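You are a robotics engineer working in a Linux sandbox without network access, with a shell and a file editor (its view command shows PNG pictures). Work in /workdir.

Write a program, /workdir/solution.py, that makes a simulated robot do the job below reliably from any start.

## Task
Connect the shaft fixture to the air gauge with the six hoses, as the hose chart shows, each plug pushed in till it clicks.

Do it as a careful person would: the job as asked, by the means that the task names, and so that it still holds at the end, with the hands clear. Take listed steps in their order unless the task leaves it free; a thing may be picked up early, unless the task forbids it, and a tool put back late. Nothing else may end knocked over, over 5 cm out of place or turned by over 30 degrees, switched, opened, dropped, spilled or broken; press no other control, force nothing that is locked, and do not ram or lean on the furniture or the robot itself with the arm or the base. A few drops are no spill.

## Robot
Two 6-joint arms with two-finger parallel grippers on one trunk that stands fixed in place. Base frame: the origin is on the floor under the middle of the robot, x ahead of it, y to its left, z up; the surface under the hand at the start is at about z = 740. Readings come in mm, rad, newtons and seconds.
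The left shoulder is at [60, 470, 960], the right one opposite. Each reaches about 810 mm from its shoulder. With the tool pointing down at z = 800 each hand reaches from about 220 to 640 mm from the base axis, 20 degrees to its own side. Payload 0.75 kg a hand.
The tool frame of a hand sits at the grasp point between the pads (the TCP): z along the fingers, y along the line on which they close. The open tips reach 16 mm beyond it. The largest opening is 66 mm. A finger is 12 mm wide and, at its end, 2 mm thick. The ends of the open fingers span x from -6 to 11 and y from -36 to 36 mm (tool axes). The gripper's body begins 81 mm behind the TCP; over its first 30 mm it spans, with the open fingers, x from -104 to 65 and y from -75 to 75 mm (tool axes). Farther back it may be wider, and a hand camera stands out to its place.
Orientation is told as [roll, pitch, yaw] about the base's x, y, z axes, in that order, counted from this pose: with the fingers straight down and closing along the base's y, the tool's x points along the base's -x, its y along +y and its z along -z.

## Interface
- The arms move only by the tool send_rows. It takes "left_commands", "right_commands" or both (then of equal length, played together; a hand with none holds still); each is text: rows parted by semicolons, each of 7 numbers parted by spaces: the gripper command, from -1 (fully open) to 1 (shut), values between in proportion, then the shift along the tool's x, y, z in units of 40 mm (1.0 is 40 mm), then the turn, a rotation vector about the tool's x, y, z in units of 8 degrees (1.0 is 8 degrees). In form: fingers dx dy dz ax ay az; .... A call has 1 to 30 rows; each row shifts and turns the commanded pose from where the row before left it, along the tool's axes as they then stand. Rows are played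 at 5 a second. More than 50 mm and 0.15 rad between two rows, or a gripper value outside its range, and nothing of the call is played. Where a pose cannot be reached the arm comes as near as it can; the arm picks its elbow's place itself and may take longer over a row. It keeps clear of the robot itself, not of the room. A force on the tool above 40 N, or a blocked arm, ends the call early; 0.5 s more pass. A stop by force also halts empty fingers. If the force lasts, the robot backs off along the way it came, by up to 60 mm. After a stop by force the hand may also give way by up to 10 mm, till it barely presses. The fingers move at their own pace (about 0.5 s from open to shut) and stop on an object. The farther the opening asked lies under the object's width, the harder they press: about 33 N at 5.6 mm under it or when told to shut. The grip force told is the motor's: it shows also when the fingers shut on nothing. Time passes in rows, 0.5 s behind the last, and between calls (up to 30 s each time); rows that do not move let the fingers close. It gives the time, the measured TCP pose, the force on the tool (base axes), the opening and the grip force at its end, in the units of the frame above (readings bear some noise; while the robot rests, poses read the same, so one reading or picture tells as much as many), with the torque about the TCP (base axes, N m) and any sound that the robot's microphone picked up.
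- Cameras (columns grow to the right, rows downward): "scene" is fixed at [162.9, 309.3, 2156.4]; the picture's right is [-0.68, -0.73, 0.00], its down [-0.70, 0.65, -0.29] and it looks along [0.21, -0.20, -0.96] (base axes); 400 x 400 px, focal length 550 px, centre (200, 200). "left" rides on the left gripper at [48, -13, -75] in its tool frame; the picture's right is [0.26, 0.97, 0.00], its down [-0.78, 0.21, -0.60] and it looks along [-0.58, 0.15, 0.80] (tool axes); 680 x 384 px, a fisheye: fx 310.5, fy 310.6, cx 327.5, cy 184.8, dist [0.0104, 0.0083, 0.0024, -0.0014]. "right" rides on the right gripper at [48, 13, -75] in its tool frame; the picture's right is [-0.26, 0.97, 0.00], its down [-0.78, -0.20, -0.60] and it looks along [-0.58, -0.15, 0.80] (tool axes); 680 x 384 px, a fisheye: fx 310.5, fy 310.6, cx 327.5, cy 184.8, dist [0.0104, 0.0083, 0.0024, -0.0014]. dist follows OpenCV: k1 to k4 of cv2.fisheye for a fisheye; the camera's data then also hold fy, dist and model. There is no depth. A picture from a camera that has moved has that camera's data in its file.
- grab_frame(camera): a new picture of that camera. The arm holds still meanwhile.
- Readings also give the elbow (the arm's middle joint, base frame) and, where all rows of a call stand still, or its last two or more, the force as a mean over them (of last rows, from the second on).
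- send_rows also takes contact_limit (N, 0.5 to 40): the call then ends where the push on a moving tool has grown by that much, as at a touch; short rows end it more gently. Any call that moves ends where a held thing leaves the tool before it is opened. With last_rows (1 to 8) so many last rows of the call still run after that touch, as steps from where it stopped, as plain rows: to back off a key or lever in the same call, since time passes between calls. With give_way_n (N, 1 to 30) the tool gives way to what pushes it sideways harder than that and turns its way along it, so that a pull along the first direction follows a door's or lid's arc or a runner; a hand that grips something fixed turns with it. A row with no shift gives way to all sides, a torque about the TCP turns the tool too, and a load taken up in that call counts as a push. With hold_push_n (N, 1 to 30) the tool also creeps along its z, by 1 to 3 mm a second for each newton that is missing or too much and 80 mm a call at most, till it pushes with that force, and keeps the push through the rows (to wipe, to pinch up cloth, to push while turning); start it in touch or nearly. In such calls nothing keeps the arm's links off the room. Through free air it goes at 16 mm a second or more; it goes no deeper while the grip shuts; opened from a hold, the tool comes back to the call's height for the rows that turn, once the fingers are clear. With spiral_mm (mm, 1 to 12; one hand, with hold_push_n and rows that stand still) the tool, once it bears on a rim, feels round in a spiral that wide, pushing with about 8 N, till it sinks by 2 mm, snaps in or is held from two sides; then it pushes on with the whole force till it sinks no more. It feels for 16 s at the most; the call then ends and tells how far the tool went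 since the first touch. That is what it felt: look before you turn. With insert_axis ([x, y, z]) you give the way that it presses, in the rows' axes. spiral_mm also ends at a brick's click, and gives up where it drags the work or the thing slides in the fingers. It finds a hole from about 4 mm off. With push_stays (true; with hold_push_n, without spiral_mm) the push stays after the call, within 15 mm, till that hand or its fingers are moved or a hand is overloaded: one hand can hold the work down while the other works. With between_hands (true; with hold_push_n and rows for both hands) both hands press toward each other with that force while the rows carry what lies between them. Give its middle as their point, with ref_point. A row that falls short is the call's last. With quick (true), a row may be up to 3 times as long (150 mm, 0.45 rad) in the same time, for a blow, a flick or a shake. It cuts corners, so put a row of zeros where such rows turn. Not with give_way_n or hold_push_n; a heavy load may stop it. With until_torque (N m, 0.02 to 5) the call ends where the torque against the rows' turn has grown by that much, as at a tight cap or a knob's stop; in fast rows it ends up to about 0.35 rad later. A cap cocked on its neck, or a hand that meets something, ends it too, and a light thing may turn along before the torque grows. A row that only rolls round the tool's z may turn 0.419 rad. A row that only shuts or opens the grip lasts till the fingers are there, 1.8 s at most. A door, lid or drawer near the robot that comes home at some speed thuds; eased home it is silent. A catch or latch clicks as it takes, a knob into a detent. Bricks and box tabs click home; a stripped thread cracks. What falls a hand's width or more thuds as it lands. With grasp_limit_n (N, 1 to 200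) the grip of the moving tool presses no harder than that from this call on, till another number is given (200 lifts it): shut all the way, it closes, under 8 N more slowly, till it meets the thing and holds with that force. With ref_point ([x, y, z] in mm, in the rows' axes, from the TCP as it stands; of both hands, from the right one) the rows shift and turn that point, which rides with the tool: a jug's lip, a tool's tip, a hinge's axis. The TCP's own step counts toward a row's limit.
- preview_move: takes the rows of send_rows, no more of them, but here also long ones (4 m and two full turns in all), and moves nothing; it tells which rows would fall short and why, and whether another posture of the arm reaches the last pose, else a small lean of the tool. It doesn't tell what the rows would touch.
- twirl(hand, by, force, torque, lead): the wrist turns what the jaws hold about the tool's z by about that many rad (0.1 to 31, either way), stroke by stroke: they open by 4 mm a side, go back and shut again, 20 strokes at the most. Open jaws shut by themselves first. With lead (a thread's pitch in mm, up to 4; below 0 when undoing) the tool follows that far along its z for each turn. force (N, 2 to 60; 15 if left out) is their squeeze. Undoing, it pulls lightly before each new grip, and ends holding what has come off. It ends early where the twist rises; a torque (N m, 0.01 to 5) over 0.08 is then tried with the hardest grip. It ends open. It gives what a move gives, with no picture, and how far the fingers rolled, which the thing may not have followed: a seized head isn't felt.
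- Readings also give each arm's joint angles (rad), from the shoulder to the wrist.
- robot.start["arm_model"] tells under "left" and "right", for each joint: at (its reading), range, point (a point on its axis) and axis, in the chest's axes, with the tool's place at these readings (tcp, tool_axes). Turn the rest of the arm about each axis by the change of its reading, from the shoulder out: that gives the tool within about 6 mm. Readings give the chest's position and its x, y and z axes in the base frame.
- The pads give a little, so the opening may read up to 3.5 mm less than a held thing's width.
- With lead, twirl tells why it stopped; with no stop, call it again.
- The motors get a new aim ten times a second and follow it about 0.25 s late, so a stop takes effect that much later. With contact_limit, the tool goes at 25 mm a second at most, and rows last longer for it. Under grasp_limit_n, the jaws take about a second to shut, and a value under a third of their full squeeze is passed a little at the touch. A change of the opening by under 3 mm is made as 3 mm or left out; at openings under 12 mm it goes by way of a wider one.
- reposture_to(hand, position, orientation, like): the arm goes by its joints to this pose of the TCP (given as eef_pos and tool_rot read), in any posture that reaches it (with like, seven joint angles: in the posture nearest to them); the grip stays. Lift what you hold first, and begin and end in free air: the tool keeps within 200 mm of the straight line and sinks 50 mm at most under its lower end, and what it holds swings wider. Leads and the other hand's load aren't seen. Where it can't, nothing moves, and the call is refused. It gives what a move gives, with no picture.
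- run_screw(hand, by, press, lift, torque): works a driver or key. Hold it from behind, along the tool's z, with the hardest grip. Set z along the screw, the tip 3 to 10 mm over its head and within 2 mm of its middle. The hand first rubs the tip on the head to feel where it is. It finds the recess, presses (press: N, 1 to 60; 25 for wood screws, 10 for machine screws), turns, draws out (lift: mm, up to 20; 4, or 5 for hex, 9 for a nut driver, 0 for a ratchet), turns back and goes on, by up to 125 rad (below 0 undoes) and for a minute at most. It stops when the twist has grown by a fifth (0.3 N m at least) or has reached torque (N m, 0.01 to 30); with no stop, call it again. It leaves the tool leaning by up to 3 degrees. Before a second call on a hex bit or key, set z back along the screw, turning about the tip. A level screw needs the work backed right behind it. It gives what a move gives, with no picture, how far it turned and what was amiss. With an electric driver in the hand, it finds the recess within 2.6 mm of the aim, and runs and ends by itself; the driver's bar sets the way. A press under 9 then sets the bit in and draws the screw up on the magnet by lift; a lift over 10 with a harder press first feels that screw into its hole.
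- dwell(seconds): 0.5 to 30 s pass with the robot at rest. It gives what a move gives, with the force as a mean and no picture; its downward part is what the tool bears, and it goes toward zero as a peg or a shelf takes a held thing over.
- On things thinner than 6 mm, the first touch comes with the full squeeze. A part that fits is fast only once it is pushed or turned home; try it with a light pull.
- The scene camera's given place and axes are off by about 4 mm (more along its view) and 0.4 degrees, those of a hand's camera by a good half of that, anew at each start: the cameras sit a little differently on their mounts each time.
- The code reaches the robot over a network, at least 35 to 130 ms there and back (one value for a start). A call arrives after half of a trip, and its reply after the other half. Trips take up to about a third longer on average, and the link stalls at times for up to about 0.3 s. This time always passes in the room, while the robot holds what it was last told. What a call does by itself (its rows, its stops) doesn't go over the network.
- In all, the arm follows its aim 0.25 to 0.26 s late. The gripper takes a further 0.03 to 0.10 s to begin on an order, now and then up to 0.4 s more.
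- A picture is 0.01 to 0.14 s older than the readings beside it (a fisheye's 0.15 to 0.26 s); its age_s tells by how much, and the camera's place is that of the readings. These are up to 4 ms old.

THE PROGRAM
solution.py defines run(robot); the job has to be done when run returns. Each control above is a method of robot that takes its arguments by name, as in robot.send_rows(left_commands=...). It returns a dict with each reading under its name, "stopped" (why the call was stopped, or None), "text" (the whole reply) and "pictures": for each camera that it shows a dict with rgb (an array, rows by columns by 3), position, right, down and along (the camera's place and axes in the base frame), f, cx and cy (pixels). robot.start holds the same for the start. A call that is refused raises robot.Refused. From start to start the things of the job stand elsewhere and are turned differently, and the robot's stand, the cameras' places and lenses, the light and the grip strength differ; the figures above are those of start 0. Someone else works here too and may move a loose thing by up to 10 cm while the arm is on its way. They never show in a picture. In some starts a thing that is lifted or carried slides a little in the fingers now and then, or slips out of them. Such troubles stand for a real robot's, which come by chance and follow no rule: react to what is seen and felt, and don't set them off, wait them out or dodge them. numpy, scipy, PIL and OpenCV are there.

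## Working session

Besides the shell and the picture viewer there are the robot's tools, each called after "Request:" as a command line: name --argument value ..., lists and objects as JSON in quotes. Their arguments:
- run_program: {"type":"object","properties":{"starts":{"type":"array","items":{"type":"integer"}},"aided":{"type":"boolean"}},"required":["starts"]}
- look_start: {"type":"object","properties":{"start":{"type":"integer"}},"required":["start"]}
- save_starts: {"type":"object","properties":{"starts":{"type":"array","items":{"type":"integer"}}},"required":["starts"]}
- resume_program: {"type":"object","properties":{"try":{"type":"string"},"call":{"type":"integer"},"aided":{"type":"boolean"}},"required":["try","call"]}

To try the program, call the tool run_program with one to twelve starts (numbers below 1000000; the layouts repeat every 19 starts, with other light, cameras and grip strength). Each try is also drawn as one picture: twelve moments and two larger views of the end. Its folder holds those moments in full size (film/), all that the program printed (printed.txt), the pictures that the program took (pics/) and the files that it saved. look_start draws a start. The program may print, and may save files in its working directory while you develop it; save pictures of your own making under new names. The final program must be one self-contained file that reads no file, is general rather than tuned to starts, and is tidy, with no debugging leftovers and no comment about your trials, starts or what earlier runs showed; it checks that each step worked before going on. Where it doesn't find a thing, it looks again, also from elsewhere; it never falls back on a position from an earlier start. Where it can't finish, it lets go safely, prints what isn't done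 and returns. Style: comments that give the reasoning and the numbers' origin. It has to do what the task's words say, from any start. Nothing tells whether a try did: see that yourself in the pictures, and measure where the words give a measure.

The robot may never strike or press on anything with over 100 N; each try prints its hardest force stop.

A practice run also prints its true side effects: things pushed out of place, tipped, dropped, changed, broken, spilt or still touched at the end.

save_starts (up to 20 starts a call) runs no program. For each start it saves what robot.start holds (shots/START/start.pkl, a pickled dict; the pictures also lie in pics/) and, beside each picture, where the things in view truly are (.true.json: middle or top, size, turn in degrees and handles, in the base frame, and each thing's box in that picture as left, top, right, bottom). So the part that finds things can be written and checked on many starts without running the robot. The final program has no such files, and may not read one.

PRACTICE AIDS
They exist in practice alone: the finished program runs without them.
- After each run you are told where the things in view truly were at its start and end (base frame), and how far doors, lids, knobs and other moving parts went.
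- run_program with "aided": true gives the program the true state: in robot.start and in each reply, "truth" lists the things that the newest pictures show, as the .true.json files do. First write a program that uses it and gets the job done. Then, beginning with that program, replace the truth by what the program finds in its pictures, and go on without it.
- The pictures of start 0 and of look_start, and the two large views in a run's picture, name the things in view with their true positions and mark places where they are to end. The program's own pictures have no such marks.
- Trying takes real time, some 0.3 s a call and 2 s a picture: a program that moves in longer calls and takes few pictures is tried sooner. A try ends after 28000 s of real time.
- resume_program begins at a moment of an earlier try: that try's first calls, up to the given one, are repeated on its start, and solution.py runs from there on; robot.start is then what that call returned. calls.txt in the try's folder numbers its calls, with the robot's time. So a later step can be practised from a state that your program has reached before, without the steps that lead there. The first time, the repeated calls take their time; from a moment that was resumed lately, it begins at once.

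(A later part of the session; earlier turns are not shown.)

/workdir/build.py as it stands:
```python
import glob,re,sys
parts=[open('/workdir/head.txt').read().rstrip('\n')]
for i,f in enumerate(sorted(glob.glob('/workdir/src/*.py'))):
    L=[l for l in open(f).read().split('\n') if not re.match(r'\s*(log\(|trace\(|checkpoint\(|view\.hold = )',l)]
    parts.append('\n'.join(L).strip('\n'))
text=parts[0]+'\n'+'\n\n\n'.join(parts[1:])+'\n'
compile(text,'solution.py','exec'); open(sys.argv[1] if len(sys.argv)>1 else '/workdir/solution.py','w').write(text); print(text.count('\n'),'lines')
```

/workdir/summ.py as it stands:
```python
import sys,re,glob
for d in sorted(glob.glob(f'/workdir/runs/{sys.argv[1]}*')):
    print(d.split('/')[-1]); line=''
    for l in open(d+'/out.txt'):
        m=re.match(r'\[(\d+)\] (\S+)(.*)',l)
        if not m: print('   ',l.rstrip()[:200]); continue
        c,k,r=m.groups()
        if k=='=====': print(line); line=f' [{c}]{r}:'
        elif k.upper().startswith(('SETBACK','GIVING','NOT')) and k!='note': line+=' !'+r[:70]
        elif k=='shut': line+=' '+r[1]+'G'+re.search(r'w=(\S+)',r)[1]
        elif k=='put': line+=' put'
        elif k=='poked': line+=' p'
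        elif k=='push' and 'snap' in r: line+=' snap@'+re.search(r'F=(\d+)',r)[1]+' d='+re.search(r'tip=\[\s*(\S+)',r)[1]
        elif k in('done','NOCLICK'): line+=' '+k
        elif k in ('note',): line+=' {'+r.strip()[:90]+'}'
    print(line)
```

Request:
run_program --starts '[133,152,164,183,181,200,100,84,85,87,92,94]'

```text
start 133: the program ran to its end; ended at 1354 s after 760 calls; force stops 0; side effects: none; picture: runs/048_start133/film.png
truly, at the start (base frame, mm): red air hose middle [270.0, 98.0, 743.0]; red hose plug middle [402.0, 96.0, 747.0], turned 176.0 degrees; red hose plug middle [389.0, 42.0, 747.0], turned 162.0 degrees; blue air hose middle [292.0, -97.0, 747.0]; blue hose plug middle [425.0, -127.0, 747.0], turned -23.0 degrees; blue hose plug middle [393.0, -174.0, 747.0], turned 98.0 degrees; yellow air hose middle [427.0, 235.0, 743.0]; yellow hose plug middle [551.0, 281.0, 747.0], turned -171.0 degrees; yellow hose plug middle [559.0, 225.0, 747.0], turned -172.0 degrees; green air hose middle [428.0, -361.0, 743.0]; green hose plug middle [557.0, -391.0, 747.0], turned 159.0 degrees; green hose plug middle [533.0, -442.0, 747.0], turned 145.0 degrees; black air hose middle [338.0, -85.0, 744.0]; black hose plug middle [446.0, -9.0, 747.0], turned 123.0 degrees; black hose plug middle [469.0, -61.0, 747.0], turned 134.0 degrees; white air hose middle [331.0, -269.0, 743.0]
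truly, at the end (base frame, mm): red air hose middle [437.0, -65.0, 770.0]; red hose plug middle [523.0, 112.0, 785.0], turned 95.0 degrees; red hose plug middle [524.0, -177.0, 784.0], turned -172.0 degrees; blue air hose middle [417.0, -45.0, 770.0]; blue hose plug middle [523.0, 78.0, 785.0], turned 127.0 degrees; blue hose plug middle [524.0, -143.0, 785.0], turned 147.0 degrees; yellow air hose middle [423.0, -88.0, 773.0]; yellow hose plug middle [522.0, 45.0, 785.0], turned 89.0 degrees; yellow hose plug middle [523.0, -245.0, 785.0], turned -91.0 degrees; green air hose middle [418.0, -104.0, 785.0]; green hose plug middle [524.0, -211.0, 785.0], turned 89.0 degrees; green hose plug middle [523.0, 11.0, 785.0], turned -86.0 degrees; black air hose middle [432.0, -159.0, 766.0]; black hose plug middle [523.0, -23.0, 785.0], turned -99.0 degrees; black hose plug middle [524.0, -313.0, 785.0], turned -92.0 degrees; white air hose middle [415.0, -174.0, 764.0]
12 12

start 152: the program ran to its end; ended at 1411 s after 800 calls; force stops 0; side effects: none; picture: runs/048_start152/film.png
truly, at the start (base frame, mm): red air hose middle [270.0, 98.0, 743.0]; red hose plug middle [402.0, 96.0, 747.0], turned 176.0 degrees; red hose plug middle [389.0, 42.0, 747.0], turned 162.0 degrees; blue air hose middle [292.0, -97.0, 747.0]; blue hose plug middle [425.0, -127.0, 747.0], turned -23.0 degrees; blue hose plug middle [393.0, -174.0, 747.0], turned 98.0 degrees; yellow air hose middle [427.0, 235.0, 743.0]; yellow hose plug middle [551.0, 281.0, 747.0], turned -171.0 degrees; yellow hose plug middle [559.0, 225.0, 747.0], turned -172.0 degrees; green air hose middle [428.0, -361.0, 743.0]; green hose plug middle [557.0, -391.0, 747.0], turned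 159.0 degrees; green hose plug middle [533.0, -442.0, 747.0], turned 145.0 degrees; black air hose middle [338.0, -85.0, 744.0]; black hose plug middle [446.0, -9.0, 747.0], turned 123.0 degrees; black hose plug middle [469.0, -61.0, 747.0], turned 134.0 degrees; white air hose middle [331.0, -269.0, 743.0]
truly, at the end (base frame, mm): red air hose middle [432.0, -59.0, 765.0]; red hose plug middle [524.0, 112.0, 785.0], turned 105.0 degrees; red hose plug middle [524.0, -178.0, 785.0], turned -133.0 degrees; blue air hose middle [444.0, -17.0, 777.0]; blue hose plug middle [522.0, 79.0, 784.0], turned 100.0 degrees; blue hose plug middle [524.0, -143.0, 785.0], turned -150.0 degrees; yellow air hose middle [419.0, -102.0, 771.0]; yellow hose plug middle [524.0, 45.0, 785.0], turned 90.0 degrees; yellow hose plug middle [524.0, -245.0, 785.0], turned -92.0 degrees; green air hose middle [420.0, -103.0, 777.0]; green hose plug middle [523.0, -211.0, 785.0], turned 90.0 degrees; green hose plug middle [524.0, 10.0, 785.0], turned -84.0 degrees; black air hose middle [431.0, -152.0, 765.0]; black hose plug middle [524.0, -23.0, 785.0], turned -100.0 degrees; black hose plug middle [524.0, -313.0, 785.0], turned -93.0 degrees; white air hose middle [448.0, -203.0, 776.0]
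12 12

start 164: the program ran to its end; ended at 1269 s after 674 calls; force stops 0; side effects: none; picture: runs/048_start164/film.png
truly, at the start (base frame, mm): red air hose middle [339.0, 138.0, 743.0]; red hose plug middle [466.0, 101.0, 747.0], turned 160.0 degrees; red hose plug middle [439.0, 52.0, 747.0], turned 147.0 degrees; blue air hose middle [285.0, -137.0, 747.0]; blue hose plug middle [424.0, -117.0, 747.0], turned 5.0 degrees; blue hose plug middle [401.0, -178.0, 748.0], turned 8.0 degrees; yellow air hose middle [404.0, 255.0, 743.0]; yellow hose plug middle [533.0, 286.0, 747.0], turned -178.0 degrees; yellow hose plug middle [534.0, 230.0, 747.0], turned -179.0 degrees; green air hose middle [448.0, -360.0, 743.0]; green hose plug middle [575.0, -396.0, 747.0], turned 160.0 degrees; green hose plug middle [549.0, -445.0, 747.0], turned 147.0 degrees; black air hose middle [361.0, -127.0, 746.0]; black hose plug middle [478.0, -65.0, 747.0], turned -78.0 degrees; black hose plug middle [493.0, -120.0, 747.0], turned -89.0 degrees; white air hose middle [320.0, -167.0, 748.0]
truly, at the end (base frame, mm): red air hose middle [443.0, -53.0, 762.0]; red hose plug middle [523.0, 113.0, 785.0], turned -113.0 degrees; red hose plug middle [524.0, -177.0, 784.0], turned 93.0 degrees; blue air hose middle [437.0, -48.0, 768.0]; blue hose plug middle [524.0, 79.0, 785.0], turned 130.0 degrees; blue hose plug middle [523.0, -143.0, 785.0], turned -97.0 degrees; yellow air hose middle [419.0, -100.0, 765.0]; yellow hose plug middle [523.0, 45.0, 785.0], turned 96.0 degrees; yellow hose plug middle [523.0, -245.0, 785.0], turned 89.0 degrees; green air hose middle [420.0, -103.0, 773.0]; green hose plug middle [523.0, -211.0, 785.0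], turned 90.0 degrees; green hose plug middle [524.0, 11.0, 785.0], turned -84.0 degrees; black air hose middle [450.0, -144.0, 764.0]; black hose plug middle [522.0, -23.0, 784.0], turned -96.0 degrees; black hose plug middle [524.0, -313.0, 785.0], turned -92.0 degrees; white air hose middle [451.0, -126.0, 771.0]
12 12

start 183: the program ran to its end; ended at 1575 s after 834 calls; force stops 1, the hardest at 40 N; side effects: none; picture: runs/048_start183/film.png
truly, at the start (base frame, mm): red air hose middle [339.0, 138.0, 743.0]; red hose plug middle [466.0, 101.0, 747.0], turned 160.0 degrees; red hose plug middle [439.0, 52.0, 747.0], turned 147.0 degrees; blue air hose middle [285.0, -137.0, 747.0]; blue hose plug middle [424.0, -117.0, 747.0], turned 5.0 degrees; blue hose plug middle [401.0, -178.0, 748.0], turned 8.0 degrees; yellow air hose middle [404.0, 254.0, 743.0]; yellow hose plug middle [533.0, 285.0, 747.0], turned -178.0 degrees; yellow hose plug middle [534.0, 229.0, 747.0], turned -179.0 degrees; green air hose middle [447.0, -360.0, 743.0]; green hose plug middle [575.0, -396.0, 747.0], turned 160.0 degrees; green hose plug middle [548.0, -445.0, 747.0], turned 147.0 degrees; black air hose middle [361.0, -127.0, 746.0]; black hose plug middle [478.0, -65.0, 747.0], turned -78.0 degrees; black hose plug middle [493.0, -120.0, 747.0], turned -89.0 degrees; white air hose middle [320.0, -168.0, 748.0]
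truly, at the end (base frame, mm): red air hose middle [438.0, -26.0, 766.0]; red hose plug middle [523.0, 113.0, 785.0], turned -133.0 degrees; red hose plug middle [524.0, -177.0, 784.0], turned 93.0 degrees; blue air hose middle [449.0, -40.0, 772.0]; blue hose plug middle [524.0, 79.0, 785.0], turned 91.0 degrees; blue hose plug middle [523.0, -143.0, 785.0], turned -92.0 degrees; yellow air hose middle [418.0, -100.0, 769.0]; yellow hose plug middle [523.0, 44.0, 785.0], turned 95.0 degrees; yellow hose plug middle [523.0, -245.0, 785.0], turned -81.0 degrees; green air hose middle [421.0, -103.0, 778.0]; green hose plug middle [524.0, -211.0, 785.0], turned 89.0 degrees; green hose plug middle [524.0, 11.0, 785.0], turned -87.0 degrees; black air hose middle [460.0, -132.0, 767.0]; black hose plug middle [522.0, -23.0, 784.0], turned -95.0 degrees; black hose plug middle [524.0, -313.0, 785.0], turned -92.0 degrees; white air hose middle [455.0, -119.0, 776.0]
12 12

start 181: the program ran to its end; ended at 2285 s after 1257 calls; force stops 1, the hardest at 40 N; side effects: none; picture: runs/048_start181/film.png
truly, at the start (base frame, mm): red air hose middle [299.0, 34.0, 746.0]; red hose plug middle [417.0, 103.0, 747.0], turned 18.0 degrees; red hose plug middle [426.0, 46.0, 747.0], turned 23.0 degrees; blue air hose middle [276.0, -209.0, 746.0]; blue hose plug middle [375.0, -120.0, 747.0], turned 29.0 degrees; blue hose plug middle [405.0, -176.0, 747.0], turned 26.0 degrees; yellow air hose middle [362.0, 208.0, 743.0]; yellow hose plug middle [484.0, 258.0, 747.0], turned -169.0 degrees; yellow hose plug middle [494.0, 203.0, 747.0], turned -170.0 degrees; green air hose middle [387.0, -482.0, 743.0]; green hose plug middle [485.0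, -393.0, 747.0], turned -141.0 degrees; green hose plug middle [513.0, -441.0, 747.0], turned -156.0 degrees; black air hose middle [332.0, 44.0, 745.0]; black hose plug middle [451.0, -12.0, 747.0], turned 139.0 degrees; black hose plug middle [418.0, -56.0, 747.0], turned 69.0 degrees; white air hose middle [335.0, -213.0, 744.0]
truly, at the end (base frame, mm): red air hose middle [453.0, -41.0, 777.0]; red hose plug middle [523.0, -176.0, 785.0], turned -93.0 degrees; red hose plug middle [524.0, 112.0, 785.0], turned -87.0 degrees; blue air hose middle [466.0, -78.0, 770.0]; blue hose plug middle [524.0, 78.0, 785.0], turned 93.0 degrees; blue hose plug middle [524.0, -143.0, 784.0], turned 157.0 degrees; yellow air hose middle [427.0, -112.0, 769.0]; yellow hose plug middle [524.0, 45.0, 785.0], turned 94.0 degrees; yellow hose plug middle [523.0, -245.0, 785.0], turned 120.0 degrees; green air hose middle [431.0, -104.0, 772.0]; green hose plug middle [524.0, -211.0, 785.0], turned -87.0 degrees; green hose plug middle [524.0, 11.0, 785.0], turned -90.0 degrees; black air hose middle [452.0, -150.0, 769.0]; black hose plug middle [523.0, -23.0, 784.0], turned 94.0 degrees; black hose plug middle [523.0, -313.0, 785.0], turned -93.0 degrees; white air hose middle [476.0, -166.0, 772.0]
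12 12

start 200: the program ran to its end; ended at 2164 s after 1163 calls; force stops 1, the hardest at 41 N; side effects: none; picture: runs/048_start200/film.png
truly, at the start (base frame, mm): red air hose middle [299.0, 34.0, 746.0]; red hose plug middle [417.0, 103.0, 747.0], turned 18.0 degrees; red hose plug middle [426.0, 46.0, 747.0], turned 23.0 degrees; blue air hose middle [276.0, -209.0, 746.0]; blue hose plug middle [375.0, -120.0, 747.0], turned 29.0 degrees; blue hose plug middle [405.0, -176.0, 747.0], turned 26.0 degrees; yellow air hose middle [362.0, 208.0, 743.0]; yellow hose plug middle [484.0, 258.0, 747.0], turned -169.0 degrees; yellow hose plug middle [494.0, 203.0, 747.0], turned -170.0 degrees; green air hose middle [387.0, -482.0, 743.0]; green hose plug middle [485.0, -393.0, 747.0], turned -141.0 degrees; green hose plug middle [513.0, -441.0, 747.0], turned -156.0 degrees; black air hose middle [332.0, 44.0, 745.0]; black hose plug middle [451.0, -12.0, 747.0], turned 139.0 degrees; black hose plug middle [418.0, -56.0, 747.0], turned 69.0 degrees; white air hose middle [335.0, -213.0, 744.0]
truly, at the end (base frame, mm): red air hose middle [454.0, -43.0, 772.0]; red hose plug middle [524.0, 112.0, 785.0], turned -86.0 degrees; red hose plug middle [523.0, -177.0, 785.0], turned 88.0 degrees; blue air hose middle [463.0, -65.0, 777.0]; blue hose plug middle [523.0, 78.0, 785.0], turned 95.0 degrees; blue hose plug middle [524.0, -143.0, 784.0], turned -131.0 degrees; yellow air hose middle [421.0, -99.0, 761.0]; yellow hose plug middle [524.0, 44.0, 785.0], turned 96.0 degrees; yellow hose plug middle [524.0, -245.0, 785.0], turned -93.0 degrees; green air hose middle [437.0, -109.0, 770.0]; green hose plug middle [524.0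, -211.0, 785.0], turned -107.0 degrees; green hose plug middle [524.0, 10.0, 785.0], turned 93.0 degrees; black air hose middle [445.0, -143.0, 765.0]; black hose plug middle [524.0, -313.0, 784.0], turned -95.0 degrees; black hose plug middle [524.0, -24.0, 785.0], turned -90.0 degrees; white air hose middle [457.0, -147.0, 768.0]
12 12

start 100: the program ran to its end; ended at 1374 s after 759 calls; force stops 0; side effects: none; picture: runs/048_start100/film.png
truly, at the start (base frame, mm): red air hose middle [405.0, 187.0, 744.0]; red hose plug middle [531.0, 228.0, 747.0], turned 131.0 degrees; red hose plug middle [536.0, 173.0, 747.0], turned 166.0 degrees; blue air hose middle [282.0, -189.0, 745.0]; blue hose plug middle [392.0, -115.0, 747.0], turned 27.0 degrees; blue hose plug middle [407.0, -154.0, 747.0], turned 26.0 degrees; yellow air hose middle [294.0, 136.0, 743.0]; yellow hose plug middle [414.0, 190.0, 747.0], turned -147.0 degrees; yellow hose plug middle [426.0, 136.0, 747.0], turned -166.0 degrees; green air hose middle [304.0, -437.0, 743.0]; green hose plug middle [426.0, -386.0, 747.0], turned -161.0 degrees; green hose plug middle [436.0, -441.0, 747.0], turned -176.0 degrees; black air hose middle [359.0, 31.0, 743.0]; black hose plug middle [487.0, 65.0, 747.0], turned -169.0 degrees; black hose plug middle [489.0, 9.0, 747.0], turned 176.0 degrees; white air hose middle [350.0, -191.0, 744.0]
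truly, at the end (base frame, mm): red air hose middle [420.0, -32.0, 766.0]; red hose plug middle [524.0, 112.0, 785.0], turned 97.0 degrees; red hose plug middle [524.0, -177.0, 785.0], turned -93.0 degrees; blue air hose middle [426.0, -42.0, 759.0]; blue hose plug middle [524.0, 78.0, 785.0], turned 179.0 degrees; blue hose plug middle [524.0, -143.0, 785.0], turned -92.0 degrees; yellow air hose middle [418.0, -99.0, 772.0]; yellow hose plug middle [523.0, 44.0, 785.0], turned 111.0 degrees; yellow hose plug middle [524.0, -245.0, 785.0], turned 102.0 degrees; green air hose middle [426.0, -98.0, 775.0]; green hose plug middle [524.0, -211.0, 785.0], turned -91.0 degrees; green hose plug middle [524.0, 10.0, 785.0], turned -88.0 degrees; black air hose middle [421.0, -166.0, 768.0]; black hose plug middle [523.0, -24.0, 785.0], turned -90.0 degrees; black hose plug middle [524.0, -313.0, 785.0], turned 109.0 degrees; white air hose middle [410.0, -161.0, 760.0]
12 12

start 84: the program ran to its end; ended at 1487 s after 815 calls; force stops 1, the hardest at 44 N; side effects: none; picture: runs/048_start84/film.png
truly, at the start (base frame, mm): red air hose middle [325.0, 96.0, 746.0]; red hose plug middle [451.0, 122.0, 747.0], turned 149.0 degrees; red hose plug middle [457.0, 66.0, 747.0], turned 131.0 degrees; blue air hose middle [291.0, -96.0, 743.0]; blue hose plug middle [420.0, -130.0, 747.0], turned 178.0 degrees; blue hose plug middle [393.0, -179.0, 747.0], turned 151.0 degrees; yellow air hose middle [289.0, 116.0, 744.0]; yellow hose plug middle [375.0, 207.0, 747.0], turned 142.0 degrees; yellow hose plug middle [416.0, 168.0, 747.0], turned 31.0 degrees; green air hose middle [314.0, -439.0, 743.0]; green hose plug middle [437.0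, -391.0, 747.0], turned -163.0 degrees; green hose plug middle [446.0, -446.0, 747.0], turned -178.0 degrees; black air hose middle [356.0, -14.0, 743.0]; black hose plug middle [485.0, 14.0, 747.0], turned -169.0 degrees; black hose plug middle [487.0, -42.0, 747.0], turned 175.0 degrees; white air hose middle [283.0, -318.0, 743.0]
truly, at the end (base frame, mm): red air hose middle [441.0, -22.0, 772.0]; red hose plug middle [523.0, 113.0, 785.0], turned 127.0 degrees; red hose plug middle [523.0, -177.0, 784.0], turned 130.0 degrees; blue air hose middle [457.0, -62.0, 779.0]; blue hose plug middle [523.0, 79.0, 784.0], turned -117.0 degrees; blue hose plug middle [523.0, -143.0, 784.0], turned 127.0 degrees; yellow air hose middle [480.0, -101.0, 787.0]; yellow hose plug middle [524.0, 45.0, 785.0], turned 112.0 degrees; yellow hose plug middle [523.0, -244.0, 785.0], turned 90.0 degrees; green air hose middle [423.0, -97.0, 782.0]; green hose plug middle [523.0, -211.0, 785.0], turned -88.0 degrees; green hose plug middle [523.0, 11.0, 786.0], turned -82.0 degrees; black air hose middle [462.0, -150.0, 773.0]; black hose plug middle [524.0, -23.0, 785.0], turned 94.0 degrees; black hose plug middle [524.0, -313.0, 785.0], turned -114.0 degrees; white air hose middle [407.0, -169.0, 764.0]
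12 12

start 85: the program ran to its end; ended at 1533 s after 828 calls; force stops 0; side effects: none; picture: runs/048_start85/film.png
truly, at the start (base frame, mm): red air hose middle [338.0, 39.0, 743.0]; red hose plug middle [461.0, 86.0, 747.0], turned -162.0 degrees; red hose plug middle [469.0, 31.0, 747.0], turned -176.0 degrees; blue air hose middle [362.0, -223.0, 743.0]; blue hose plug middle [476.0, -157.0, 747.0], turned -154.0 degrees; blue hose plug middle [493.0, -211.0, 747.0], turned -165.0 degrees; yellow air hose middle [424.0, 245.0, 743.0]; yellow hose plug middle [556.0, 241.0, 747.0], turned 167.0 degrees; yellow hose plug middle [542.0, 187.0, 747.0], turned 166.0 degrees; green air hose middle [399.0, -326.0, 745.0]; green hose plug middle [518.0, -368.0, 747.0], turned 85.0 degrees; green hose plug middle [486.0, -414.0, 747.0], turned 178.0 degrees; black air hose middle [303.0, -121.0, 743.0]; black hose plug middle [404.0, -35.0, 747.0], turned -143.0 degrees; black hose plug middle [430.0, -85.0, 747.0], turned -158.0 degrees; white air hose middle [277.0, -338.0, 743.0]
truly, at the end (base frame, mm): red air hose middle [419.0, -33.0, 771.0]; red hose plug middle [524.0, 112.0, 785.0], turned 159.0 degrees; red hose plug middle [524.0, -177.0, 785.0], turned 89.0 degrees; blue air hose middle [429.0, -65.0, 766.0]; blue hose plug middle [524.0, 78.0, 785.0], turned 92.0 degrees; blue hose plug middle [524.0, -144.0, 785.0], turned -91.0 degrees; yellow air hose middle [421.0, -108.0, 769.0]; yellow hose plug middle [524.0, 44.0, 785.0], turned 96.0 degrees; yellow hose plug middle [523.0, -245.0, 785.0], turned 165.0 degrees; green air hose middle [414.0, -117.0, 786.0]; green hose plug middle [524.0, -211.0, 785.0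], turned -91.0 degrees; green hose plug middle [524.0, 11.0, 785.0], turned -90.0 degrees; black air hose middle [426.0, -154.0, 767.0]; black hose plug middle [524.0, -23.0, 785.0], turned -96.0 degrees; black hose plug middle [523.0, -313.0, 785.0], turned 63.0 degrees; white air hose middle [414.0, -150.0, 767.0]
12 12

start 87: the program ran to its end; ended at 173 s after 118 calls; force stops 0; side effects: none; picture: runs/048_start87/film.png
truly, at the start (base frame, mm): red air hose middle [291.0, 28.0, 743.0]; red hose plug middle [389.0, 117.0, 747.0], turned -141.0 degrees; red hose plug middle [417.0, 68.0, 747.0], turned -155.0 degrees; blue air hose middle [295.0, -216.0, 743.0]; blue hose plug middle [393.0, -127.0, 747.0], turned 31.0 degrees; blue hose plug middle [421.0, -176.0, 747.0], turned -151.0 degrees; yellow air hose middle [309.0, 228.0, 743.0]; yellow hose plug middle [441.0, 223.0, 747.0], turned 167.0 degrees; yellow hose plug middle [428.0, 169.0, 747.0], turned 166.0 degrees; green air hose middle [417.0, -529.0, 743.0]; green hose plug middle [515.0, -440.0, 747.0], turned -142.0 degrees; green hose plug middle [543.0, -489.0, 747.0], turned -157.0 degrees; black air hose middle [358.0, -117.0, 743.0]; black hose plug middle [476.0, -57.0, 747.0], turned -158.0 degrees; black hose plug middle [490.0, -112.0, 747.0], turned -170.0 degrees; white air hose middle [332.0, -312.0, 743.0]
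truly, at the end (base frame, mm): red air hose middle [291.0, 28.0, 743.0]; red hose plug middle [389.0, 117.0, 747.0], turned -141.0 degrees; red hose plug middle [417.0, 68.0, 747.0], turned -155.0 degrees; blue air hose middle [295.0, -216.0, 743.0]; blue hose plug middle [393.0, -127.0, 747.0], turned 31.0 degrees; blue hose plug middle [421.0, -176.0, 747.0], turned -151.0 degrees; yellow air hose middle [309.0, 228.0, 743.0]; yellow hose plug middle [441.0, 223.0, 747.0], turned 167.0 degrees; yellow hose plug middle [428.0, 169.0, 747.0], turned 166.0 degrees; green air hose middle [417.0, -529.0, 743.0]; green hose plug middle [515.0, -440.0, 747.0], turned -142.0 degrees; green hose plug middle [543.0, -489.0, 747.0], turned -157.0 degrees; black air hose middle [358.0, -117.0, 743.0]; black hose plug middle [476.0, -57.0, 747.0], turned -158.0 degrees; black hose plug middle [490.0, -112.0, 747.0], turned -170.0 degrees; white air hose middle [332.0, -312.0, 743.0]
0 0

start 92: the program ran to its end; ended at 1392 s after 755 calls; force stops 0; side effects: none; picture: runs/048_start92/film.png
truly, at the start (base frame, mm): red air hose middle [283.0, 63.0, 744.0]; red hose plug middle [401.0, 119.0, 747.0], turned 119.0 degrees; red hose plug middle [416.0, 65.0, 747.0], turned 170.0 degrees; blue air hose middle [273.0, -102.0, 743.0]; blue hose plug middle [397.0, -148.0, 747.0], turned 157.0 degrees; blue hose plug middle [367.0, -195.0, 747.0], turned 143.0 degrees; yellow air hose middle [358.0, 164.0, 743.0]; yellow hose plug middle [480.0, 216.0, 747.0], turned -169.0 degrees; yellow hose plug middle [490.0, 161.0, 747.0], turned -168.0 degrees; green air hose middle [298.0, -396.0, 743.0]; green hose plug middle [431.0, -376.0,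 747.0], turned -165.0 degrees; green hose plug middle [422.0, -430.0, 747.0], turned -175.0 degrees; black air hose middle [288.0, 12.0, 745.0]; black hose plug middle [415.0, -22.0, 747.0], turned -35.0 degrees; black hose plug middle [391.0, -72.0, 747.0], turned -159.0 degrees; white air hose middle [318.0, -272.0, 743.0]
truly, at the end (base frame, mm): red air hose middle [420.0, -32.0, 768.0]; red hose plug middle [524.0, 113.0, 785.0], turned -94.0 degrees; red hose plug middle [524.0, -177.0, 785.0], turned 88.0 degrees; blue air hose middle [410.0, -34.0, 763.0]; blue hose plug middle [524.0, 79.0, 785.0], turned -123.0 degrees; blue hose plug middle [523.0, -143.0, 785.0], turned -92.0 degrees; yellow air hose middle [418.0, -100.0, 771.0]; yellow hose plug middle [524.0, 44.0, 785.0], turned 95.0 degrees; yellow hose plug middle [524.0, -245.0, 785.0], turned -91.0 degrees; green air hose middle [424.0, -101.0, 777.0]; green hose plug middle [523.0, -211.0, 785.0], turned 96.0 degrees; green hose plug middle [524.0, 10.0, 785.0], turned -87.0 degrees; black air hose middle [419.0, -167.0, 764.0]; black hose plug middle [524.0, -24.0, 785.0], turned -96.0 degrees; black hose plug middle [523.0, -313.0, 785.0], turned 72.0 degrees; white air hose middle [407.0, -168.0, 764.0]
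12 12

start 94: the program ran to its end; ended at 1060 s after 586 calls; force stops 0; side effects: none; picture: runs/048_start94/film.png
truly, at the start (base frame, mm): red air hose middle [288.0, 161.0, 743.0]; red hose plug middle [416.0, 129.0, 747.0], turned 163.0 degrees; red hose plug middle [391.0, 79.0, 747.0], turned 145.0 degrees; blue air hose middle [293.0, -84.0, 743.0]; blue hose plug middle [419.0, -124.0, 747.0], turned 160.0 degrees; blue hose plug middle [392.0, -173.0, 747.0], turned 146.0 degrees; yellow air hose middle [376.0, 239.0, 743.0]; yellow hose plug middle [500.0, 285.0, 747.0], turned -171.0 degrees; yellow hose plug middle [508.0, 229.0, 747.0], turned -172.0 degrees; green air hose middle [286.0, -448.0, 743.0]; green hose plug middle [390.0, -366.0, 747.0], turned -104.0 degrees; green hose plug middle [414.0, -416.0, 747.0], turned -160.0 degrees; black air hose middle [335.0, 67.0, 745.0]; black hose plug middle [463.0, 25.0, 747.0], turned -173.0 degrees; black hose plug middle [431.0, -21.0, 747.0], turned 142.0 degrees; white air hose middle [328.0, -358.0, 743.0]
truly, at the end (base frame, mm): red air hose middle [420.0, -35.0, 766.0]; red hose plug middle [524.0, 112.0, 785.0], turned -133.0 degrees; red hose plug middle [524.0, -177.0, 785.0], turned 133.0 degrees; blue air hose middle [409.0, -32.0, 760.0]; blue hose plug middle [524.0, 79.0, 785.0], turned 93.0 degrees; blue hose plug middle [524.0, -143.0, 785.0], turned 103.0 degrees; yellow air hose middle [419.0, -99.0, 769.0]; yellow hose plug middle [524.0, 44.0, 785.0], turned 95.0 degrees; yellow hose plug middle [524.0, -245.0, 785.0], turned -104.0 degrees; green air hose middle [412.0, -106.0, 779.0]; green hose plug middle [524.0, -211.0, 785.0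], turned 90.0 degrees; green hose plug middle [523.0, 11.0, 785.0], turned 92.0 degrees; black air hose middle [419.0, -164.0, 769.0]; black hose plug middle [524.0, -24.0, 785.0], turned 92.0 degrees; black hose plug middle [524.0, -313.0, 785.0], turned -90.0 degrees; white air hose middle [408.0, -163.0, 762.0]
12 12
```

```bash
cd /workdir && python build.py; python summ.py 048 | grep -E "^0|!|tug|Trace|Error" | sed -E 's/\{RESYNC[^}]*\}/R/g; s/\{order[^}]*\}//' | cut -c1-220
```

```text
2327 lines
048_start100
 [231] red: {2 [536, 170] 4} lG14.4 ! stopped in row 8 (left hand): the held thing left the tool; the comma
 [480] yellow: {4 [415, -49] -35} rG10.3 ! the fingers did not close on the yellow plug.
 [498] yellow: {4 [417, -49] -35} rG10.8 ! the fingers did not close on the yellow plug.
 [518] yellow: {4 [420, -53] -39} {tug [400, -37] -42} rG0.0 ! the fingers did not close on the yellow hose.
 [538] yellow: {4 [410, -69] -21} rG10.8 ! the fingers did not close on the yellow plug.
 [555] yellow: {4 [412, -74] -26} rG10.3 ! the fingers did not close on the yellow plug.
 [572] yellow: {4 [411, -75] -27} {tug [389, -63] -27} rG3.0
 [592] yellow: {4 [300, -113] -87} rG14.4 ! the plug sits badly in the fingers. put
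048_start133
 [194] red: {2 [403, 17] -45} rG10.1 ! the fingers did not close on the red plug.
 [214] red: {2 [414, 20] -51} rG10.1 ! the fingers did not close on the red plug.
 [238] red: {2 [419, 24] -49} {tug [402, 44] -49} lG3.4
 [461] black: {6 [475, -70] 3} rG14.6 ! the plug sits badly in the fingers. put
 [571] yellow: {4 [386, -23] -51} rG0.0 ! the fingers did not close on the yellow plug.
 [588] yellow: {4 [399, -31] -45} rG14.6 R ! the yellow plug is held back by a hose. put
 [614] yellow: {4 [348, -135] -64} {tug [337, -112] -64} rG3.4
048_start152
 [209] red: {2 [403, 20] -43} rG10.6 ! the fingers did not close on the red plug.
 [234] red: {2 [414, 21] -51} rG10.9 ! the fingers did not close on the red plug.
 [252] red: {2 [421, 28] -51} {tug [405, 48] -45} lG3.0
 [446] black: {6 [476, -67] 13} ! the black plug is not where it was.
 [454] black: {6 [475, -67] 17} rG14.6 ! the plug sits badly in the fingers. put
 [483] black: {6 [421, -223] -33} {tug [399, -209] -45} rG3.0 R R
 [625] yellow: {C [451, 65] 65} lG14.1 ! the plug in the hand does not look yellow. put
048_start164
 [182] black: {6 [494, -121] 23} rG14.5 ! the plug sits badly in the fingers. R put
 [264] blue: {B [445, -9] 31} ! the blue plug can't be gripped as planned.
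048_start181
 [252] black: {E [440, -19] -38} rG10.6 ! the fingers did not close on the black plug.
 [271] black: {E [443, -16] -39} rG10.2 ! the fingers did not close on the black plug.
 [293] black: {E [444, -13] -35} {tug [423, 1] -35} lG3.3
 [368] black: {6 [429, -55] 33} rG11.8 ! stopped in row 8 (right hand): the force on the tool passed its limit
 [386] black: {6 [430, -86] 4} rG14.6 ! the plug sits badly in the fingers. put
 [407] black: {6 [429, -200] -17} {tug [405, -192] -38} rG3.0
 [545] red: {A [400, 70] 85} lG12.9 ! the plug sits badly in the fingers. put
 [565] red: {A [385, 135] 102} lG14.6 p p ! the plug sits badly in the fingers. R put
 [603] red: {A [364, 143] 89} {tug [364, 98] 101} lG4.1
 [620] red: {2 [306, 150] 112} ! the red plug can't be gripped as planned.
 [693] red: {2 [513, 3] 76} ! the red hose is out of reach.
 [712] red: {2 [511, 130] 48} {tug [469, 87] 48} lG1.2 ! the fingers did not close on the red hose.
 [771] red: {2 [518, 136] 56} {tug [476, 86] 53} lG0.0 ! the fingers did not close on the red hose.
 [796] red: {2 [520, 132] 53} {tug [475, 94] 41} lG0.0 ! the fingers did not close on the red hose.
 [821] red: {2 [511, 31] 68} {tug [472, 114] 56} lG0.0 ! the fingers did not close on the red hose.
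 [852] red: {2 [517, 135] 53} {tug [480, 75] 68} rG0.0 ! the fingers did not close on the red hose. 
 [1096] red: {2 [515, 130] 44} {tug [474, 86] 53} lG0.0 ! the fingers did not close on the red hose.
 [1128] red: {2 [511, 123] 37} {tug [482, 102] 28} lG3.7
 [1176] red: {2 [345, 35] 31} rG12.8 p ! at socket 2: stopped in row 7 (right hand): the arm was blocked; the  NOCLICK snap@27 d=11.5 done
048_start183
 [193] black: {6 [495, -121] 22} rG14.6 ! the plug sits badly in the fingers. R put
 [217] black: {6 [495, -260] 36} ! the black plug can't be gripped as planned.
 [225] black: {6 [498, -260] -144} {tug [457, -217] -27} rG6.7
 [313] blue: {B [444, -8] 27} lG10.2 ! the fingers did not close on the blue plug.
 [359] blue: {B [443, -9] 33} lG11.4 ! the fingers did not close on the blue plug.
 [379] blue: {B [440, -14] 33} {tug [418, -28] 30} rG5.8 R ! stopped in row 4 (right hand): the force on the tool passed its limit
 [402] blue: {B [444, -62] -4} lG14.2 R ! stopped in row 13 (left hand): the held thing left the tool; the comm
 [425] blue: {B [495, 12] 20} {tug [471, 3] 20} lG3.5 R
048_start200
 [258] black: {E [448, -7] -33} rG14.1 ! the plug sits badly in the fingers. put
 [317] black: {6 [431, -136] -84} ! the black plug is not where it was.
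 [324] black: {6 [430, -136] -84} ! the black plug is not where it was.
 [329] black: {6 [430, -137] -82} {tug [427, -97] -88} rG0.0 ! the fingers did not close on the black hose.
 [346] black: ! stopped in row 5 (right hand): the force on the tool passed its limit
 [349] black: {6 [442, -126] -70} rG0.0 ! the fingers did not close on the black plug.
 [368] black: {6 [449, -143] -68} {tug [423, -79] -71} rG3.5 R R
 [391] black: {6 [392, -118] -85} ! the black plug is not where it was.
 [396] black: {6 [392, -117] -87} ! the black plug is not where it was.
 [401] black: {6 [392, -118] -85} {tug [385, -23] -91} rG0.0 ! the fingers did not close on the black hose.
 [418] black: {6 [382, -115] -81} rG0.0 ! the fingers did not close on the black plug.
 [434] black: {6 [404, -121] -71} rG5.1 ! the fingers did not close on the black plug.
 [450] black: {6 [404, -122] -77} {tug [398, -97] -74} rG6.1 R 
 [507] red: {2 [501, 101] 7} {tug [475, 98] 13} lG0.0 ! the fingers did not close on the red hose.
 [524] red: {2 [504, 115] 9} {tug [415, 105] -12} lG2.9 R ! socket A is empty.
 [602] red: {2 [508, 129] 11} {tug [483, 124] 17} lG0.0 ! the fingers did not close on the red hose.
 [631] red: {2 [503, 65] -29} {tug [480, 77] -35} lG3.5
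 [651] red: {2 [484, 41] -43} lG3.5 ! the fingers did not close on the red plug.
 [669] red: {2 [488, 40] -50} {tug [468, 63] -47} lG3.8
 [687] red: {2 [491, 44] -39} {tug [471, 60] -39} lG3.5
 [727] red: {2 [424, -40] -75} rG14.4 R ! the red plug is held back by a hose. put
 [1036] black: {6 [415, -171] -89} ! the black plug is not where it was.
 [1041] black: {6 [415, -172] -88} ! the black plug is not where it was.
 [1046] black: {6 [414, -172] -90} {tug [414, -146] -90} rG3.2 R
048_start84
 [283] black: {6 [508, -42] 16} {tug [484, -49] 10} rG2.9
 [336] yellow: {4 [440, 70] 75} ! the yellow plug can't be gripped as planned.
 [387] yellow: {4 [442, 70] 81} ! the yellow plug is not where it was.
 [394] yellow: {4 [442, 69] 78} ! the yellow plug is not where it was.
 [403] yellow: {4 [442, 70] 78} {tug [435, 26] 78} lG4.0 R
 [428] yellow: {4 [418, 77] 92} ! the yellow plug is not where it was.
 [435] yellow: {4 [419, 77] 93} ! the yellow plug is not where it was.
 [443] yellow: {4 [419, 77] 93} {tug [396, 27] 42} lG0.0 ! the fingers did not close on the yellow hose.
 [461] yellow: {4 [428, 80] 93} ! the yellow plug is not where it was.
 [468] yellow: {4 [427, 80] 92} ! the yellow plug is not where it was.
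 [476] yellow: {4 [427, 80] 92} {tug [429, 30] 83} lG5.5 R
 [622] white: {F [423, -206] 33} rG14.5 ! stopped in row 13 (right hand): the force on the tool passed its limi put
048_start85
 [515] green: {3 [512, -336] -61} {tug [443, -200] -4} rG0.0 ! the fingers did not close on the green hose.
 [541] green: {3 [525, -360] -54} {tug [481, -251] -57} rG0.0 ! the fingers did not close on the green hose.
 [563] green: {3 [525, -362] -56} {tug [476, -239] -47} rG3.7 R
 [586] green: {3 [489, -339] -46} {tug [468, -317] -55} rG4.1 ! socket 6 is empty.
 [734] black: {6 [489, -308] -48} {tug [472, -290] -48} rG3.4
048_start87
 {calibrated left fixture 6 0.4} {calibrated right gauge 6 33.8} ! the right camera's views of the gauge do not agree. {calibrated right gauge 6 34.8} ! the right camera's views of the gauge do not agree. {calibrated rig
048_start92
 {calibrated left fixture 6 0.3} {calibrated right gauge 5 36.4} ! the right camera's views of the gauge do not agree. {calibrated right fixture 5 0.2} {calibrated right gauge 2 0.6} {chart [0, 1, 2, 3, 4, 5] [1, 0, 3, 2
 [310] black: {6 [423, -104] -18} ! the black plug is not where it was.
 [318] black: {6 [417, -101] 135} ! the black plug is not where it was.
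 [361] black: {6 [420, -103] -22} {tug [387, -93] -13} rG3.8 R
 [448] red: {A [385, 109] 62} lG14.6 ! the plug sits badly in the fingers. put
048_start94
```

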